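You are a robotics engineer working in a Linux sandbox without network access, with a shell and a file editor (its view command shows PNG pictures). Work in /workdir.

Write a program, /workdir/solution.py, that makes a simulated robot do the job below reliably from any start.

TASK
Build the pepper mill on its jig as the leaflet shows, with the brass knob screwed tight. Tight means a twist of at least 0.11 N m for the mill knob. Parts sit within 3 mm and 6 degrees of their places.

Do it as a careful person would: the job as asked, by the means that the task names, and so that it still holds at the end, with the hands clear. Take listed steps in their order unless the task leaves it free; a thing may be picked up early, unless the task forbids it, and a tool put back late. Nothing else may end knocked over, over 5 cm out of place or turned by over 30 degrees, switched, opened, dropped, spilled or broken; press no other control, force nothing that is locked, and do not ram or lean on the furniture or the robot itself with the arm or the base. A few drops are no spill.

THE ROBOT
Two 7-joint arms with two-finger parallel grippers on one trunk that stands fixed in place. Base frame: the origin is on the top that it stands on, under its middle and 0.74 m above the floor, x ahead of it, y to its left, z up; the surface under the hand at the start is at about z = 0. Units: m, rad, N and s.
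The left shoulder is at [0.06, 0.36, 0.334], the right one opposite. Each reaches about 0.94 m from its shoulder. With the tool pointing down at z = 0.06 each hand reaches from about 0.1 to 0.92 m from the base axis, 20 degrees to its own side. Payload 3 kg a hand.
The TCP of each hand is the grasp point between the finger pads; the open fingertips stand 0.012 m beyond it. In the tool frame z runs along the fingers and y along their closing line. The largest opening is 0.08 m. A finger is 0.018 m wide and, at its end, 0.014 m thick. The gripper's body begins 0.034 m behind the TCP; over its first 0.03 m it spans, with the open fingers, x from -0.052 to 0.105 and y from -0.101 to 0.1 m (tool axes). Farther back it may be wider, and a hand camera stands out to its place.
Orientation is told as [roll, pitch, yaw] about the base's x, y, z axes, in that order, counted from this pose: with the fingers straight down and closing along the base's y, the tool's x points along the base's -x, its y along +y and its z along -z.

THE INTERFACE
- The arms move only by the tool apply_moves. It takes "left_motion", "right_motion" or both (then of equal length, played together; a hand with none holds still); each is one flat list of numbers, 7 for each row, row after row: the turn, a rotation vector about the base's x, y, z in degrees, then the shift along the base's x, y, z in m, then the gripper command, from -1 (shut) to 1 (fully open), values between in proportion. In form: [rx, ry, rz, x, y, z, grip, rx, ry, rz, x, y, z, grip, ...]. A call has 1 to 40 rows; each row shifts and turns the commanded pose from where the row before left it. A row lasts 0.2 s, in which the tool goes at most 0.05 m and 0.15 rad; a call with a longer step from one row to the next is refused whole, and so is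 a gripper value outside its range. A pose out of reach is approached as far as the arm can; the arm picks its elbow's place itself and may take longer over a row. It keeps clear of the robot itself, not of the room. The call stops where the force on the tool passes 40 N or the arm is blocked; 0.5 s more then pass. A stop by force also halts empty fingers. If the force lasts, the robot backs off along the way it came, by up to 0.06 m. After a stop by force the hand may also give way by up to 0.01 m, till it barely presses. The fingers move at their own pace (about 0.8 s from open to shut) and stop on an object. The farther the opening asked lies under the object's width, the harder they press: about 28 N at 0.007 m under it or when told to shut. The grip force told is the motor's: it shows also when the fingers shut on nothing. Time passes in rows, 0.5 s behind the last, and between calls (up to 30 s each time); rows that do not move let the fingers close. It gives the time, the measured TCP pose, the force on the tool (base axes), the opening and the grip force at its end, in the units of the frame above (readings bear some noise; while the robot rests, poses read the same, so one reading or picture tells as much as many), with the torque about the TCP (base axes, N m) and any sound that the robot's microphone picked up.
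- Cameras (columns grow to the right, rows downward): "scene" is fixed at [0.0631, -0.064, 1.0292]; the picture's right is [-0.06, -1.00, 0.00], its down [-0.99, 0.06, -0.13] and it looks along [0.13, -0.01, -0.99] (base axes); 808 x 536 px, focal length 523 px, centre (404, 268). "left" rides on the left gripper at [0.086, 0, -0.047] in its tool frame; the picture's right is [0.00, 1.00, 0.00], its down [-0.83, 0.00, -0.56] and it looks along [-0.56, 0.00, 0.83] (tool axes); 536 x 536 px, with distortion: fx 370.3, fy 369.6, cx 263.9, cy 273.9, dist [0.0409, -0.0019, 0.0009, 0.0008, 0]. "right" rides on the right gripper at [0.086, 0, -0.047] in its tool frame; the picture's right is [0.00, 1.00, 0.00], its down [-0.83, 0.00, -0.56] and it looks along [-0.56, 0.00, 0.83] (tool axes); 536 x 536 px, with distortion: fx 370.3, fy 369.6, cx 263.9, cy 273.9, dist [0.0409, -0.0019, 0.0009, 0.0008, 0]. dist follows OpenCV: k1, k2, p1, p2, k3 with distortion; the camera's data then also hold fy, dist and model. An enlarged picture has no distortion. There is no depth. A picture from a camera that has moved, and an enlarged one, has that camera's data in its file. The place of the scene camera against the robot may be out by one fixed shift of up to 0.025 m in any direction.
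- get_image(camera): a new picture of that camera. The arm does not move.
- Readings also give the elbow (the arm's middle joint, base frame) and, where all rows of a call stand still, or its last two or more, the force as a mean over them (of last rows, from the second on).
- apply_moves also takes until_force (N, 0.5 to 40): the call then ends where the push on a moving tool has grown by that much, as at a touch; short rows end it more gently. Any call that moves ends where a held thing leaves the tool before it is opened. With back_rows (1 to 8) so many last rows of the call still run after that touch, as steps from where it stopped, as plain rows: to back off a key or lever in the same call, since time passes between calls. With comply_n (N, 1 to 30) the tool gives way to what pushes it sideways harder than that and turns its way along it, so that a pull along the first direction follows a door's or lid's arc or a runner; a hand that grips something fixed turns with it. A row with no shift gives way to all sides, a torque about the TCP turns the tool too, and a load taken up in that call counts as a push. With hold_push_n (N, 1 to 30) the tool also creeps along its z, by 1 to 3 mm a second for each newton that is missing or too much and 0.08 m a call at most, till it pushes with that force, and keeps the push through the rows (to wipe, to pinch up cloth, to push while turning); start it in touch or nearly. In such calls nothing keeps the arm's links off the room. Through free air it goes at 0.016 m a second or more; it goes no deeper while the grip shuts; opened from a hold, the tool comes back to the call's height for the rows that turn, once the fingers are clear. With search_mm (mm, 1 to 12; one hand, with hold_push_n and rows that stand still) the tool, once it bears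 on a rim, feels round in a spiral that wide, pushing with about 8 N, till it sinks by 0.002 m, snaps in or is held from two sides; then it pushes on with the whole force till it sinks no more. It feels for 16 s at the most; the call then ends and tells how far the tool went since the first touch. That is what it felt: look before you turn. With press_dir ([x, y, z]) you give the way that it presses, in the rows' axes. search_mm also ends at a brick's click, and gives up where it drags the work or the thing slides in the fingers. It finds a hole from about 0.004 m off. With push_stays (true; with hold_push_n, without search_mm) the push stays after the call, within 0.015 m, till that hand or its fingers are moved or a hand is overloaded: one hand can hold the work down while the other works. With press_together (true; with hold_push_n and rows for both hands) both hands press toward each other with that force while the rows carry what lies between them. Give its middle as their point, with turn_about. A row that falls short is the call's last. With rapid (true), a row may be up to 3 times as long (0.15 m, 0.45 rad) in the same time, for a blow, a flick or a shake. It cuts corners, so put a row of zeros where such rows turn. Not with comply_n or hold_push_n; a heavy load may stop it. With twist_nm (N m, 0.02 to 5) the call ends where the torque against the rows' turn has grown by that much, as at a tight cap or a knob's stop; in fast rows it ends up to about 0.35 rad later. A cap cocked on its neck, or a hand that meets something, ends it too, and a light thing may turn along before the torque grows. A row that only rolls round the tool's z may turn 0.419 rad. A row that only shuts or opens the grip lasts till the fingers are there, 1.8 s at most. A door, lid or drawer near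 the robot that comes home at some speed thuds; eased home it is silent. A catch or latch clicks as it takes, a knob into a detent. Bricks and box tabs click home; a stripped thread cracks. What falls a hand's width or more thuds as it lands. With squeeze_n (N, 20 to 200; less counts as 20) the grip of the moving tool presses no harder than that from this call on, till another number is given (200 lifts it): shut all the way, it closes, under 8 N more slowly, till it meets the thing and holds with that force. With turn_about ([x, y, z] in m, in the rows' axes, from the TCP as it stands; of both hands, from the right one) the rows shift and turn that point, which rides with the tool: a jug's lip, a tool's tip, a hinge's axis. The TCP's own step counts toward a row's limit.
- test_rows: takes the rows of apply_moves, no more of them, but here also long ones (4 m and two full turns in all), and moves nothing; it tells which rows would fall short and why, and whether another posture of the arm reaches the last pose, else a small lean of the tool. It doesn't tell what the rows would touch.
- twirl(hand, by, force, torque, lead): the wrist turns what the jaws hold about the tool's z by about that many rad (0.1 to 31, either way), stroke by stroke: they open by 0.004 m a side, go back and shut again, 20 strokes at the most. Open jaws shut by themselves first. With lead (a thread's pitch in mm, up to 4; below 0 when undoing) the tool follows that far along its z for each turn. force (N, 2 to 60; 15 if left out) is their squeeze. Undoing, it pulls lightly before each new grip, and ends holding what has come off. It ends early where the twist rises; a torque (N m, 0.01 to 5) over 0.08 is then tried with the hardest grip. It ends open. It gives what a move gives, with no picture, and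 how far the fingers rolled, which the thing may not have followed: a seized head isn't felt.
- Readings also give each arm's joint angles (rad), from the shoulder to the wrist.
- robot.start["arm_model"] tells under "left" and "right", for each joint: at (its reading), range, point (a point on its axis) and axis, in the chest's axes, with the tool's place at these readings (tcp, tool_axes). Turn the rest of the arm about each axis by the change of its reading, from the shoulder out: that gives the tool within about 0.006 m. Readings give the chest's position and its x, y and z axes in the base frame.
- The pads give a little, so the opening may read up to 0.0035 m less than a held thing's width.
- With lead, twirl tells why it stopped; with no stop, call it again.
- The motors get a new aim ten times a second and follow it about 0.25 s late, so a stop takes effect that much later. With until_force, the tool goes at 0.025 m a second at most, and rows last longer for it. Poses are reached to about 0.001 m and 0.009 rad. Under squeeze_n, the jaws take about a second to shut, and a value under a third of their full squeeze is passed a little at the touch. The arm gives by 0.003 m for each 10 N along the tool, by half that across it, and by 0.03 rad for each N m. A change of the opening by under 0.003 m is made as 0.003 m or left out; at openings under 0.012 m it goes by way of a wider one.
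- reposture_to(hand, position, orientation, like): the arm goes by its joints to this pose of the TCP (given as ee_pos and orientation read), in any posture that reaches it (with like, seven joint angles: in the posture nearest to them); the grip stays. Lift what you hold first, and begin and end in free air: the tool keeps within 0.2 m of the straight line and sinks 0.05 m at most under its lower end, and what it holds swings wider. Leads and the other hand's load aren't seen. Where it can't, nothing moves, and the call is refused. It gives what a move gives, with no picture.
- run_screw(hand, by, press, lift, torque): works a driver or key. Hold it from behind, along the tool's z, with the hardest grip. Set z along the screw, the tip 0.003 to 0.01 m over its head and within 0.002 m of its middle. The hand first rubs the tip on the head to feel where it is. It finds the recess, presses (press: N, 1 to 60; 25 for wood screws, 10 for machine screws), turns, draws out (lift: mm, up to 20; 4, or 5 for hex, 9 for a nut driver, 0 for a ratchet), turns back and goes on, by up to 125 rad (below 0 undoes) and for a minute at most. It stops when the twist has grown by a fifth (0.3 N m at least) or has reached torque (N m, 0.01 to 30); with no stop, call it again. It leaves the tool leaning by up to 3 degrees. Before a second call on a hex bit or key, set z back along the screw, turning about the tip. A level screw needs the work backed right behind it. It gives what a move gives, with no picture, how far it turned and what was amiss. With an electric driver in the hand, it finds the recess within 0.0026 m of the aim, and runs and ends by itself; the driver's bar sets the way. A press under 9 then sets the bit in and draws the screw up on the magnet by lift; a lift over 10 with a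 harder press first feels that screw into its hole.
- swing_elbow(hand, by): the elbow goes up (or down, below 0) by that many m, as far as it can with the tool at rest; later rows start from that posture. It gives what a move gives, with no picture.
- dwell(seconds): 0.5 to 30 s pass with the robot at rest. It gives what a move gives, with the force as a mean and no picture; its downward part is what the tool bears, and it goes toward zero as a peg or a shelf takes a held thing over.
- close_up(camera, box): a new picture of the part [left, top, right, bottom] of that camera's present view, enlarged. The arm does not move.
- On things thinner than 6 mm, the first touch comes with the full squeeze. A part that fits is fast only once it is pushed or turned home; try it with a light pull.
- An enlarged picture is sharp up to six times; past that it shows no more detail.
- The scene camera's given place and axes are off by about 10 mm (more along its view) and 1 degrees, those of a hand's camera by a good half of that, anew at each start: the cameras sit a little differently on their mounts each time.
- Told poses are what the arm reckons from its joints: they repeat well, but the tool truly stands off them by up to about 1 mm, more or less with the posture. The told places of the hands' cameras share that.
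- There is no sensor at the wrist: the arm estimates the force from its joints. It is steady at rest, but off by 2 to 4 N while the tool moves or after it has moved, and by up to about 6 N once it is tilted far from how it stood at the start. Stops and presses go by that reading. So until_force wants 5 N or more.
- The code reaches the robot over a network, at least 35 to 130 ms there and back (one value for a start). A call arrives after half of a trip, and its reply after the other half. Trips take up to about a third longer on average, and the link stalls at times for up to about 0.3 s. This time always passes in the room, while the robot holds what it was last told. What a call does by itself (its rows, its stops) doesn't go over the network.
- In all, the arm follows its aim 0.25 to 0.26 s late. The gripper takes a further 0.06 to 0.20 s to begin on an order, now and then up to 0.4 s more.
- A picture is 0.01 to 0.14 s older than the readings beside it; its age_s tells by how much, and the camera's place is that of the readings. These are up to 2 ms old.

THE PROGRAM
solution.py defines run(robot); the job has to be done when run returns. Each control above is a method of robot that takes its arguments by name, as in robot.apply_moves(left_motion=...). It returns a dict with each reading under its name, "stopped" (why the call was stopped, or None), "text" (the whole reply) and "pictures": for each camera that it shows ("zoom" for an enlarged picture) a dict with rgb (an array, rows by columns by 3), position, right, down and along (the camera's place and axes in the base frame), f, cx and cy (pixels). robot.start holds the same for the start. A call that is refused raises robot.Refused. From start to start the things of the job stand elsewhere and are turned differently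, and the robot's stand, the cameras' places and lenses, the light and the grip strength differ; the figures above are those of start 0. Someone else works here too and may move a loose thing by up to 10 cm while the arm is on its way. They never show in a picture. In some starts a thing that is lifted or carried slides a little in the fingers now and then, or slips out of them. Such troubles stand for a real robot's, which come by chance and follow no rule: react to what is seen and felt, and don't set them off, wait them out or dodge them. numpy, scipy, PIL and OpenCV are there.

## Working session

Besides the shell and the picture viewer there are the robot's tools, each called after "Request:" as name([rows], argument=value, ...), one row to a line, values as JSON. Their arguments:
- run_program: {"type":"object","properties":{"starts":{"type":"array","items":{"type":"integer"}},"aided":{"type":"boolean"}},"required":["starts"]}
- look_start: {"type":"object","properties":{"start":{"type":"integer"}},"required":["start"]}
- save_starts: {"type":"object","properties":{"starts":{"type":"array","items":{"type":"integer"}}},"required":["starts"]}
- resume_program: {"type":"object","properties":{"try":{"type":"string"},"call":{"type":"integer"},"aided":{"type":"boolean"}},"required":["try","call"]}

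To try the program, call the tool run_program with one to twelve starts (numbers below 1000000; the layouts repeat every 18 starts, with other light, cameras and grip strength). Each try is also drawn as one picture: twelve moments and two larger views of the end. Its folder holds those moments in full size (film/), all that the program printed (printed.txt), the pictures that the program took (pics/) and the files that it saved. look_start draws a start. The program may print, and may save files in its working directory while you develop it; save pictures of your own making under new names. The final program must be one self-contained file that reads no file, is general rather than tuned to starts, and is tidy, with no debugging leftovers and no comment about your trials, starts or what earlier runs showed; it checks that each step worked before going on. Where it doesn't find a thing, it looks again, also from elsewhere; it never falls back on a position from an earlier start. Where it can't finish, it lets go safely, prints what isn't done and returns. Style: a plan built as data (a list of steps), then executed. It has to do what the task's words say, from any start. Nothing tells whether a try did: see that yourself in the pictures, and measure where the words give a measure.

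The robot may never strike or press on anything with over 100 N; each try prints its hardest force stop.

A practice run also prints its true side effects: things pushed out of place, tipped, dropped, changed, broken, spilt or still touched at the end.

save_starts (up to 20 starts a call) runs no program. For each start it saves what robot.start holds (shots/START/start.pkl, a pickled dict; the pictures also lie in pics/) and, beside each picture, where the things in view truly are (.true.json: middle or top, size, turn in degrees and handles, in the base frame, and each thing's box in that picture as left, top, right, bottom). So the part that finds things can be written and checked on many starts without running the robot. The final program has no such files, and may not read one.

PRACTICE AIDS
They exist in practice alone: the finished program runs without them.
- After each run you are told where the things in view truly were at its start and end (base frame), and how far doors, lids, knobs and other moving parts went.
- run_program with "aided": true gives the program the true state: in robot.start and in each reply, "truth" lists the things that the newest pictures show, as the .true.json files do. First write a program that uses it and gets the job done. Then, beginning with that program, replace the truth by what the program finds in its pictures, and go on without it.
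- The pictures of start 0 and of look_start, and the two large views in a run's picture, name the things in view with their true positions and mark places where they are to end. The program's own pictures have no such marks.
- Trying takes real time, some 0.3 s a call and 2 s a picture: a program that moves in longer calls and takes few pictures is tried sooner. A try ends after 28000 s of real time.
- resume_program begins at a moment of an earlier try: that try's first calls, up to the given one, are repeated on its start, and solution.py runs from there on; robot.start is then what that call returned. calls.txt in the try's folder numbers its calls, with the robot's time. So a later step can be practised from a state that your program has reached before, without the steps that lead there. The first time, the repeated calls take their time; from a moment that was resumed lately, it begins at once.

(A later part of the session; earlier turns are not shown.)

```bash
cd /workdir && ls src dev && wc -l src/*.py && cat src/10_head.py src/20_parts.py src/30_view.py
```

```text
dev:
a1.py
a2.py
a3.py
a4.py
base.py
build.sh
data.py
e1.py
e2.py
e3.py
e4.py
e5.py
e6.py
ed.py
fits.py
full.py
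kin.py
layouts.py
log.sh
m1.py
mont.py
p_block.py
spy.py
t_all.py
t_arm.py
t_cal.py
t_cone.py
t_cone2.py
t_cone3.py
t_dims.py
t_drift.py
t_find.py
t_fit.py
t_flip.py
t_guard.py
t_guard2.py
t_guard3.py
t_hand.py
t_hold.py
t_id.py
t_jig.py
t_lie.py
t_lie2.py
t_map.py
t_plan.py
t_post.py
t_sp.py
t_table.py
t_tip.py
t_touch.py
t_travel.py
t_why.py
t_why2.py
vis0.py
x_drop.py
x_guard.py
x_probe.py
x_topple.py

src:
10_head.py
20_parts.py
30_view.py
40_kin.py
42_find.py
45_route.py
50_arm.py
55_bench.py
60_job.py
70_plan.py
  151 src/10_head.py
  152 src/20_parts.py
  214 src/30_view.py
  198 src/40_kin.py
  149 src/42_find.py
  229 src/45_route.py
  198 src/50_arm.py
  121 src/55_bench.py
  398 src/60_job.py
   47 src/70_plan.py
 1857 total
"""Builds the pepper mill on its jig, in the order of the leaflet.

The hand cameras are calibrated on the jig and find the parts by fitting their
shapes to the pictures. Every path is simulated against a model of the table
before it is driven. PLAN, at the end of the file, lists the steps.
Lengths are in m, angles in rad, forces in N.
"""
import itertools
from collections import defaultdict
from contextlib import suppress
from dataclasses import dataclass, field, replace
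from functools import cached_property

import cv2
import numpy as np
from scipy.optimize import least_squares
from scipy.spatial.transform import Rotation

UP = np.array([0.0, 0.0, 1.0])
FINGERS_DOWN = np.diag([-1.0, 1.0, -1.0])
QUARTER = np.pi / 2


class Trouble(Exception):
    """A step has gone wrong in a way that another attempt may mend."""


# ---------------------------------------------------------------- geometry

def norm(v):
    return np.linalg.norm(v, axis=-1)


def unit(v):
    return v / np.maximum(norm(v), 1e-12)[..., None]


def turn(rotvec):
    """The matrix of a rotation vector, or the matrices of several."""
    return Rotation.from_rotvec(rotvec).as_matrix()


def turn_between(start, end):
    """The rotation vector that takes one set of axes to another."""
    return Rotation.from_matrix(end @ np.swapaxes(start, -1, -2)).as_rotvec()


def about_z(angle):
    return turn(np.multiply.outer(angle, UP))


def tool_axes(yaw, lean=0.0):
    """Axes of a hand that points down; a positive lean raises its camera."""
    return about_z(yaw) @ turn(np.multiply.outer(lean, [0.0, 1.0, 0.0])) @ FINGERS_DOWN


def heading(v):
    return np.arctan2(v[..., 1], v[..., 0])


def wrap(angle, period=2 * np.pi):
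    return (angle + period / 2) % period - period / 2


def at_height(points, height):
    points = np.array(points, float)
    points[..., 2] = height
    return points


def lattice(steps):
    """The points of a grid from -1 to 1, with so many steps to either side along each axis."""
    return np.stack(np.meshgrid(*(np.arange(-n, n + 1) / n for n in steps)), -1).reshape(-1, len(steps))


def crossing(first, second):
    """Where two rays (origin, direction) come nearest to each other, and how far apart they are there."""
    (a, u), (b, v) = first, second
    s, t = np.linalg.lstsq(np.c_[u, -v], b - a, rcond=None)[0]
    return (a + s * u + b + t * v) / 2, norm(a + s * u - b - t * v)


def nearest_rotation(matrix):
    u, _, vt = np.linalg.svd(matrix)
    return u @ vt


def righting(axis):
    """The shortest rotation that brings an axis to point up."""
    side = np.cross(axis, UP)
    if norm(side) < 1e-9:
        return np.eye(3) if axis[2] > 0 else turn([np.pi, 0.0, 0.0])
    return turn(unit(side) * np.arctan2(norm(side), axis[2]))


@dataclass
class Pose:
    """An origin and three axes, which are the columns of R."""
    p: np.ndarray
    R: np.ndarray = field(default_factory=lambda: np.eye(3))

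    def __matmul__(self, other):
        return Pose(self.p + self.R @ other.p, self.R @ other.R)

    def inverse(self):
        return Pose(-self.R.T @ self.p, self.R.T)

    def out(self, points):
        return points @ self.R.T + self.p

    def into(self, points):
        return (points - self.p) @ self.R

    def shifted(self, by):
        return Pose(self.p + by, self.R)

    def changed(self, by, pivot):
        """Shifted by by[:3] and turned by by[3:] about a point."""
        rotation = turn(by[3:])
        return Pose(pivot + by[:3] + rotation @ (self.p - pivot), rotation @ self.R)

    def step_to(self, other):
        return np.r_[turn_between(self.R, other.R), other.p - self.p]

    def spun(self, angle):
        return Pose(self.p, self.R @ about_z(angle))

    def raised(self, by):
        return self.shifted(by * UP)

    @property
    def axis(self):
        return self.R[:, 2]

    @property
    def tilt(self):
        return np.arccos(np.clip(self.R[2, 2], -1, 1))

    @property
    def yaw(self):
        return heading((righting(self.axis) @ self.R)[:, 0])


def is_upright(pose):
    return pose.tilt < 0.15


def is_lying(pose):
    return abs(pose.axis[2]) < 0.98


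# -------------------------------------------------------------- the things

LEAN = np.radians(42)
BOARD_HEIGHT, BOSS_HEIGHT, SHOULDER_HEIGHT, TIP_HEIGHT = 0.012, 0.03, 0.1615, 0.1765


class Shape:
    """A solid made by sweeping a profile round the z axis, in a circle or a square.

    The outside and the bore are lists of (height, radius) in mm from the bottom
    up. The outside is square up to a height, and may be longer along y there.
    Where it is round, its radius is scaled by the factors of a pattern of ridges.
    """
    SIDES = 48

    def __init__(self, outside, bore=(), square_to=-1.0, square_bore=False, stretch=1.0, ridges=(1.0,)):
        self.outside = np.array(outside, float) / 1000
        self.bore = np.array(bore or [(outside[0][0], 0.01), (outside[-1][0], 0.01)], float) / 1000
        self.square_to, self.square_bore, self.stretch = square_to / 1000, square_bore, stretch
        self.height = self.outside[-1, 0]
        angles = np.arange(self.SIDES) * 2 * np.pi / self.SIDES
        circle = np.c_[np.cos(angles), np.sin(angles)]
        square = circle / np.abs(circle).max(1, keepdims=True)
        ridged, self.core = circle * np.resize(ridges, self.SIDES)[:, None], min(ridges)
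        rings = [(z, r * (square * [1, stretch] if z <= self.square_to else ridged)) for z, r in self.outside]
        rings += [(z, r * (square if square_bore else circle)) for z, r in self.bore[::-1]]
        self.corners = grid = np.array([np.c_[xy, np.full(self.SIDES, z)] for z, xy in rings])
        self.radius = norm(grid[..., :2]).max()
        onward, around = np.roll(grid, -1, 0), np.roll(grid, -1, 1)
        faces = unit(np.cross(around - onward, np.roll(around, -1, 0) - grid))
        self.edges = np.stack([np.vstack([grid, grid]), np.vstack([around, onward])], 2).reshape(-1, 2, 3)
        beside = np.vstack([np.roll(faces, 1, 0), np.roll(faces, 1, 1)])
        self.faces = np.stack([np.vstack([faces, faces]), beside], 2).reshape(-1, 2, 3)
        self.sharp = (self.faces[:, 0] * self.faces[:, 1]).sum(1) < np.cos(np.radians(40))

    def radius_at(self, height):
        return np.interp(height, *self.outside.T)

    def contains(self, points, skin=0.0002):
        x, y, z = np.abs(points[..., 0]), np.abs(points[..., 1]), points[..., 2]
        out = np.where(z <= self.square_to, np.maximum(x, y / self.stretch), np.hypot(x, y) / self.core)
        inner = np.maximum(x, y) if self.square_bore else np.hypot(x, y)
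        solid = (z > self.outside[0, 0] + skin) & (z < self.height - skin)
        for level in (z - skin, z + skin):
            solid &= out < self.radius_at(level) - skin
            solid &= inner > np.interp(level, *self.bore.T, left=-1, right=-1) + skin
        return solid


@dataclass(frozen=True, eq=False)
class Thing:
    name: str
    shape: Shape
    colour: tuple       # ranges of its log(red / blue) and its log brightness, less those of the table
    seat: float = 0.0   # how high its bottom is in the finished mill
    grips: tuple = ()   # (lean, height of the TCP over its bottom), the best first
    hold: float = 0.0   # how far from its bottom it is taken to be stood up after a fall
    rests: tuple = ()   # the tilts, in degrees, at which it can lie on the table
    keyed: bool = False

    @property
    def height(self):
        return self.shape.height

    @property
    def radius(self):
        return self.shape.radius

    @property
    def spins(self):
        """The turns about its axis that are tried for it."""
        return np.arange(6 * round(self.shape.stretch) if self.keyed else 1) * np.pi / 12

    @property
    def has_ends(self):
        """Whether its two ends differ and it can stand on either."""
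        return 180 in self.rests

    @property
    def safe_tilt(self):
        """A tilt from which it surely settles upright."""
        return 0.7 * np.arctan2(self.shape.outside[0, 1], self.height / 2)

    @property
    def size(self):
        return np.hypot(self.height, 2 * self.radius)

    def middle(self, pose):
        return pose.out(self.height / 2 * UP)

    def hull(self, pose):
        return pose.out(self.shape.corners[:len(self.shape.outside), ::3].reshape(-1, 3))

    def ground(self, pose):
        """The height of what it rests on: the table, or the board of the jig."""
        return BOARD_HEIGHT * (self.hull(pose)[:, 2].min() > 0.008)

    def reversed(self, pose):
        """Its pose when turned end for end."""
        tilt, yaw = np.pi - pose.tilt, heading(-pose.axis)
        tilt = min(np.radians((0, *self.rests)), key=lambda rest: abs(rest - tilt))
        return self.resting(tilt, yaw).shifted(at_height(self.middle(pose), self.ground(pose)))

    def resting(self, tilt, yaw):
        """Its pose on the table at a tilt toward a heading, with its middle over the origin."""
        pose = Pose(np.zeros(3), about_z(yaw) @ turn([0.0, tilt, 0.0]))
        return pose.shifted(-at_height(self.middle(pose), self.hull(pose)[:, 2].min() if tilt else 0))


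STEEL, DARK_STEEL, BRASS = ((0, 0.45), (-0.5, 1.5)), ((0, 0.35), (-1.2, -0.2)), ((0.9, 3), (-1, 1))
BEECH, WALNUT = ((0.5, 1.2), (-0.25, 0.6)), ((0.25, 0.8), (-1.2, -0.3))
THREADED_END = [(145.51, 2.68), (158, 2.68), (159.3, 2.3), (160.3, 1.35), (160.7, 0.02)]

JIG = Thing("jig", Shape([(0, 59.8), (11.5, 59.8), (12, 18.8), (30, 18.8)],
                         [(16.4, 0.01), (16.4, 7.4), (30, 7.5)], square_to=11.5, square_bore=True), BEECH, keyed=True)
HOLDER = Thing("shaft's holder", Shape([(0, 20), (20, 20)], [(6, 0.01), (6, 7.5), (20, 7.5)],
                                       square_to=20, square_bore=True, stretch=1.875), BEECH, keyed=True)
SHAFT = Thing("mill shaft", Shape([(0.15, 6.9), (13.7, 6.9), (14, 6.6), (14, 2.95), (145.5, 2.95), *THREADED_END],
                                  square_to=145.5),
              STEEL, seat=0.016, grips=((0, 0.136),), hold=0.12, rests=(91.7, 99, 82), keyed=True)
CONE = Thing("grinding cone", Shape([(0, 12), (9, 12), (18, 7.5)], [(0, 3.35), (18, 3.35)],
                                    square_bore=True, ridges=(0.955, 1, 1)),
             STEEL, seat=0.03, grips=((LEAN, 0.016),), hold=0.013, rests=(90, 116, 180), keyed=True)
RING = Thing("grinding ring", Shape([(0, 19), (16.8, 19), (18, 17.8)], [(0, 12.9), (9, 12.9), (18, 8.75)]),
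             DARK_STEEL, seat=0.03, grips=((LEAN, 0.016),), hold=0.014, rests=(90, 180))
SPRING = Thing("spring", Shape([(2, 6.2), (13, 6.2)], [(2, 5.3), (13, 5.3)]),
               DARK_STEEL, seat=0.048, grips=((LEAN, 0.016),), hold=0.014, rests=(90,))
BUSH = Thing("guide bush", Shape([(0, 13), (8.5, 13), (9.5, 12)], [(0, 4.75), (9.5, 4.75)]),
             BRASS, seat=0.062, grips=((LEAN, 0.016),), hold=0.013, rests=(90, 180))
FOOT = Thing("mill foot",
             Shape([(0, 27.7), (1.3, 28.8), (12, 28.8), (26, 26.6), (30, 27.1), (39, 25.5), (52, 25.3),
                    (52, 18.8), (59, 18.8), (60, 17.8)], [(0, 20.7), (1.3, 19.5), (36.5, 19.5), (36.5, 13.9), (60, 13.9)]),
             WALNUT, seat=0.012, grips=((LEAN, 0.051),), hold=0.042, rests=(95, 180))
BODY = Thing("mill body",
             Shape([(0, 25.5), (8.7, 25.5), (19.8, 22), (29.5, 20.5), (37.8, 20.9), (48.3, 22.3), (57, 24.9), (60, 25.4)],
                   [(0, 19.5), (8.7, 19.5), (8.7, 13.9), (60, 13.9)]),
             BEECH, seat=0.064, grips=((LEAN, 0.04),), hold=0.036, rests=(90, 180))
HEAD = Thing("mill head",
             Shape([(0, 12.5), (1, 13.4), (7, 13.4), (7, 23.9), (13.5, 27.4), (26.5, 27.4), (35.4, 22.3), (38.5, 15.8)],
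                   [(0, 6.1), (1.8, 4.75), (38.5, 4.75)]),
             WALNUT, seat=0.117, grips=((LEAN, 0.021), (0, 0.028)), hold=0.026, rests=(30, 90, 180))
PLATE = Thing("drive plate", Shape([(0, 15), (7.7, 15), (8.5, 14.2)], [(0, 3.35), (8.5, 3.35)], square_bore=True),
              STEEL, seat=0.1555, grips=((LEAN, 0.016), (0, 0.0133)), hold=0.013, rests=(90, 180), keyed=True)
KNOB = Thing("mill knob", Shape([(0, 8.1), (3, 8.1), (5, 10.9), (15.5, 10.9), (16.5, 10.4), (19.8, 7), (20.5, 5)]),
             BRASS, seat=0.164, grips=((0, 0.0135),), hold=0.014, rests=(90, 180))
PARTS = (SHAFT, CONE, RING, SPRING, BUSH, FOOT, BODY, HEAD, PLATE, KNOB)

BOSS = Thing("jig's boss", Shape([(12, 18.8), (30, 18.8)]), STEEL)
ROD = Thing("shaft's rod", Shape([(15, 2.95), (145.5, 2.95), *THREADED_END], square_to=145.5), STEEL, keyed=True)
FINGER = Thing("finger", Shape([(0, 7), (60, 7)], square_to=60, stretch=1.3), DARK_STEEL)


# ---------------------------------------------------------------- pictures

def camera_pose(picture):
    axes = np.array([picture["right"], picture["down"], picture["along"]]).T
    return Pose(np.array(picture["position"]), nearest_rotation(axes))


def sample(image, pixels):
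    pixels = np.ascontiguousarray(pixels, np.float32)
    return cv2.remap(image, pixels, None, cv2.INTER_LINEAR, borderMode=cv2.BORDER_CONSTANT)


class View:
    """A picture without distortion from a camera that rides on a tool."""
    DIRECTIONS = 12

    def __init__(self, picture, tool, mount):
        self.rgb, self.tool, self.camera = picture["rgb"], tool, tool @ mount
        self.f, self.centre = picture["f"], np.array([picture["cx"], picture["cy"]])
        self.size = np.array(self.rgb.shape[1::-1])

    def project(self, points, camera=None):
        local = (camera or self.camera).into(points)
        return self.centre + self.f * local[..., :2] / np.maximum(local[..., 2:], 0.005)

    def on_level(self, pixels, height):
        rays = np.concatenate([(pixels - self.centre) / self.f, np.ones_like(pixels[..., :1])], -1)
        rays = rays @ self.camera.R.T
        return self.camera.p + rays * (height - self.camera.p[2]) / np.minimum(rays[..., 2:], -0.05)

    def shows(self, pixels):
        return ((pixels > 2) & (pixels < self.size - 3)).all(-1)

    def scale(self, point):
        """Pixels to the metre at a point."""
        return self.f / max(self.camera.into(point)[2], 0.005)

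    def cover(self, points):
        """The mask of the hull of some points."""
        mask = np.zeros(self.rgb.shape[:2], np.uint8)
        pixels = np.clip(self.project(points.reshape(-1, 3)), -9999, 9999)
        return cv2.fillConvexPoly(mask, cv2.convexHull(pixels.round().astype(np.int32)), 1) > 0

    @cached_property
    def slopes(self):
        """The gradients of the three colours along x and y, in units of the grain."""
        smooth = cv2.GaussianBlur(np.sqrt(self.rgb.astype(np.float32) + 4), (0, 0), 1.3)
        along = [cv2.Sobel(smooth, cv2.CV_32F, dx, 1 - dx) for dx in (1, 0)]
        grain = max(np.median(np.hypot(norm(along[0]), norm(along[1]))), 0.1)
        return [slope / grain for slope in along]

    @staticmethod
    def edginess(slope_x, slope_y, normal):
        """How steep a picture is along a normal, and how clear an edge that is, from 0 to 1."""
        square = ((slope_x * normal[..., :1] + slope_y * normal[..., 1:]) ** 2).sum(-1)
        whole = (slope_x ** 2 + slope_y ** 2).sum(-1) + 1e-6
        return np.sqrt(square), square / (square + 12) * (square / whole) ** 3

    @cached_property
    def edge_maps(self):
        angles = np.arange(self.DIRECTIONS) * np.pi / self.DIRECTIONS
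        normals = np.c_[np.cos(angles), np.sin(angles)].astype(np.float32)
        return np.dstack([self.edginess(*self.slopes, normal)[1] for normal in normals])

    def outline(self, shape, pose, hiders=(), count=320):
        """Points of a shape that should lie on edges of the picture, and the edges' normals."""
        eye = pose.into(self.camera.p)
        facing = np.einsum("nfa,na->nf", shape.faces, eye - shape.edges.mean(1)) > 0
        edges = shape.edges[(facing[:, 0] != facing[:, 1]) | (shape.sharp & facing.any(1))]
        ends = self.project(pose.out(edges))
        run = ends[:, 1] - ends[:, 0]
        length = np.cumsum(norm(run) * self.shows(ends).any(1) + 1e-9)
        along = (np.arange(count) + 0.5) / count * length[-1]
        index = np.searchsorted(length, along)
        left = (length[index] - along) / (norm(run[index]) + 1e-9)
        points = edges[index, 1] + left[:, None] * (edges[index, 0] - edges[index, 1])
        placed = pose.out(points)
        steps = np.r_[0.0006, 0.0012, np.arange(0.002, 0.07, 0.0015), np.arange(0.07, 0.17, 0.004)]
        rays = placed[:, None] + unit(self.camera.p - placed)[:, None] * steps[:, None]
        seen = self.shows(self.project(placed)) & (placed[:, 2] > -0.002)
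        seen &= ~shape.contains(pose.into(rays)).any(1)
        for hider, place in hiders:
            seen &= ~hider.shape.contains(place.into(rays)).any(1)
        return points[seen], unit(run[index][seen] @ [[0, -1], [1, 0]])

    def edges_near(self, pixels, normals, reach):
        """The clearest edge near each pixel along its normal, and how clear it is."""
        offsets = np.arange(-reach - 1, reach + 1.01, 0.5)
        line = pixels[:, None] + offsets[:, None] * normals[:, None]
        steep, clear = self.edginess(*(sample(s, line) for s in self.slopes), normals[:, None])
        before, here, after = steep[:, :-2], steep[:, 1:-1], steep[:, 2:]
        merit = ((here >= before) & (here > after)) * clear[:, 1:-1]
        best = (merit * here ** 0.25 * np.exp(-0.5 * (offsets[1:-1] / reach) ** 2)).argmax(1)
        at = np.arange(len(pixels)), best
        bend = np.minimum(before[at] - 2 * here[at] + after[at], -1e-6)
        offset = offsets[1:-1][best] + 0.25 * np.clip((before[at] - after[at]) / bend, -2, 2)
        return pixels + offset[:, None] * normals, merit[at]


# ------------------------------------------------------- fitting the shapes

def freedom(shift=(0, 0, 0), rotation=(0, 0, 0), axes=np.eye(3)):
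    """The ways in which a pose may be off, one in each row, at their full length."""
    rows = np.diag(np.r_[shift, rotation]) @ np.kron(np.eye(2), axes.T)
    return rows[norm(rows) > 0]


@dataclass
class Match:
    """Points of a shape, and the edges in a view that belong to them."""
    view: View
    points: np.ndarray
    normals: np.ndarray
    pixels: np.ndarray
    weights: np.ndarray

    @classmethod
    def of(cls, view, shape, pose, hiders, reach):
        points, normals = view.outline(shape, pose, hiders)
        if len(points) < 12:
            return cls(view, points, normals, np.zeros_like(normals), np.zeros(len(points)))
        return cls(view, points, normals, *view.edges_near(view.project(pose.out(points)), normals, reach))

    def misses(self, pose, camera=None):
        return ((self.view.project(pose.out(self.points), camera) - self.pixels) * self.normals).sum(1)


@dataclass
class Fit:
    """The poses of a shape around a guess, each given by its shares of the freedom."""
    view: View
    shape: Shape
    guess: Pose
    free: np.ndarray
    hiders: list
    pivot: np.ndarray

    def pose(self, shares):
        return self.guess.changed(shares @ self.free, self.pivot)

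    def pixels(self, points, shares):
        changes = shares @ self.free
        turned = (self.guess.out(points) - self.pivot) @ np.swapaxes(turn(changes[:, 3:]), 1, 2)
        return self.view.project(turned + (self.pivot + changes[:, :3])[:, None])

    def search(self, middle, span, keep):
        """The shares whose outlines lie best on edges, from ever finer grids."""
        view = self.view
        points, normals = view.outline(self.shape, self.pose(middle), self.hiders, count=200)
        if len(points) < 12:
            return []
        nudged = self.pixels(points, middle + 0.01 * np.diag(span)) - self.pixels(points, middle[None])
        travel, spacing = 100 * np.percentile(norm(nudged), 80, axis=1), 2.5
        while np.prod(2 * np.ceil(travel / spacing) + 1) > 7000:
            spacing *= 1.1
        steps = np.ceil(travel / spacing)
        shares = np.clip(middle + span * lattice(steps), -1, 1)
        moved = self.pixels(points, shares)
        direction = np.round(heading(normals) / np.pi * view.DIRECTIONS).astype(int) % view.DIRECTIONS
        maps = cv2.dilate(view.edge_maps, np.ones((2 * int(spacing / 2) + 1,) * 2, np.uint8))
        x, y = np.moveaxis(np.clip(moved.round().astype(int), 0, view.size - 1), -1, 0)
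        shown = view.shows(moved)
        merit = (maps[y, x, direction] * shown).sum(1) / np.maximum(shown.sum(1), 0.7 * len(points))
        merit -= 0.02 * norm(shares)
        found, finer = [], spacing > 4 and steps.max() > 2
        for _ in range(keep):
            best = merit.argmax()
            found += self.search(shares[best], span * np.minimum(1.3 / steps, 1), 1) if finer else [shares[best]]
            merit[norm(moved - moved[best]).mean(1) < 1.5 * spacing] = -1
        return found

    def refine(self, shares):
        """Draws a pose onto the edges; gives it and the share of its outline that edges bear out."""
        snug = max(1.5, 0.0003 * self.view.scale(self.pivot))
        for reach in (snug + 2.5, snug, snug):
            match = Match.of(self.view, self.shape, self.pose(shares), self.hiders, reach)

            def misses(trial):
                return np.r_[match.misses(self.pose(trial)) * match.weights * 3 / reach, trial]

            shares = least_squares(misses, 0.999 * shares, bounds=(-1, 1), loss="cauchy", max_nfev=10).x
        borne = match.weights * np.exp(-(match.misses(self.pose(shares)) / snug) ** 2)
        return self.pose(shares), borne.sum() / max(len(borne), 60)


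def locate(view, thing, guess, free, hiders=(), keep=3, pivot=None):
    """The best fit of a thing within the freedom around a guess, and its support."""
    fit = Fit(view, thing.shape, guess, free, hiders, thing.middle(guess) if pivot is None else pivot)
    starts = fit.search(np.zeros(len(free)), np.ones(len(free)), keep)
    return max(map(fit.refine, starts), key=support_of, default=(guess, 0.0))


def support_of(found):
    return found[1]


def locate_nearest(view, thing, guess, freedoms, hiders, pivot):
    """The fit within the first of ever wider freedoms, unless a wider one gives a clearly better fit."""
    fits = [locate(view, thing, guess, free, hiders, pivot=pivot) for free in freedoms]
    return fits[np.argmax([support - 0.08 * rank for rank, (_, support) in enumerate(fits)])]


def adjust_mount(matches, jig, told):
    """The camera's pose on its tool and the jig's pose that agree best with views of the jig."""
    def poses(x):
        return told @ Pose(x[:3], turn(x[3:6])), Pose(at_height(jig.p, 0) + x[6:9], about_z(x[9]) @ jig.R)

    def misses(x):
        mount, place = poses(x)
        seen = [match.misses(place, match.view.tool @ mount) * match.weights
                / (0.00015 * match.view.scale(place.p) * np.sqrt(len(match.weights))) for match in matches]
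        return np.concatenate(seen + [x / ([0.01] * 3 + [0.015] * 3 + [0.1, 0.1, 0.001, 1])])

    return poses(least_squares(misses, np.zeros(10), loss="soft_l1", x_scale="jac").x)
```

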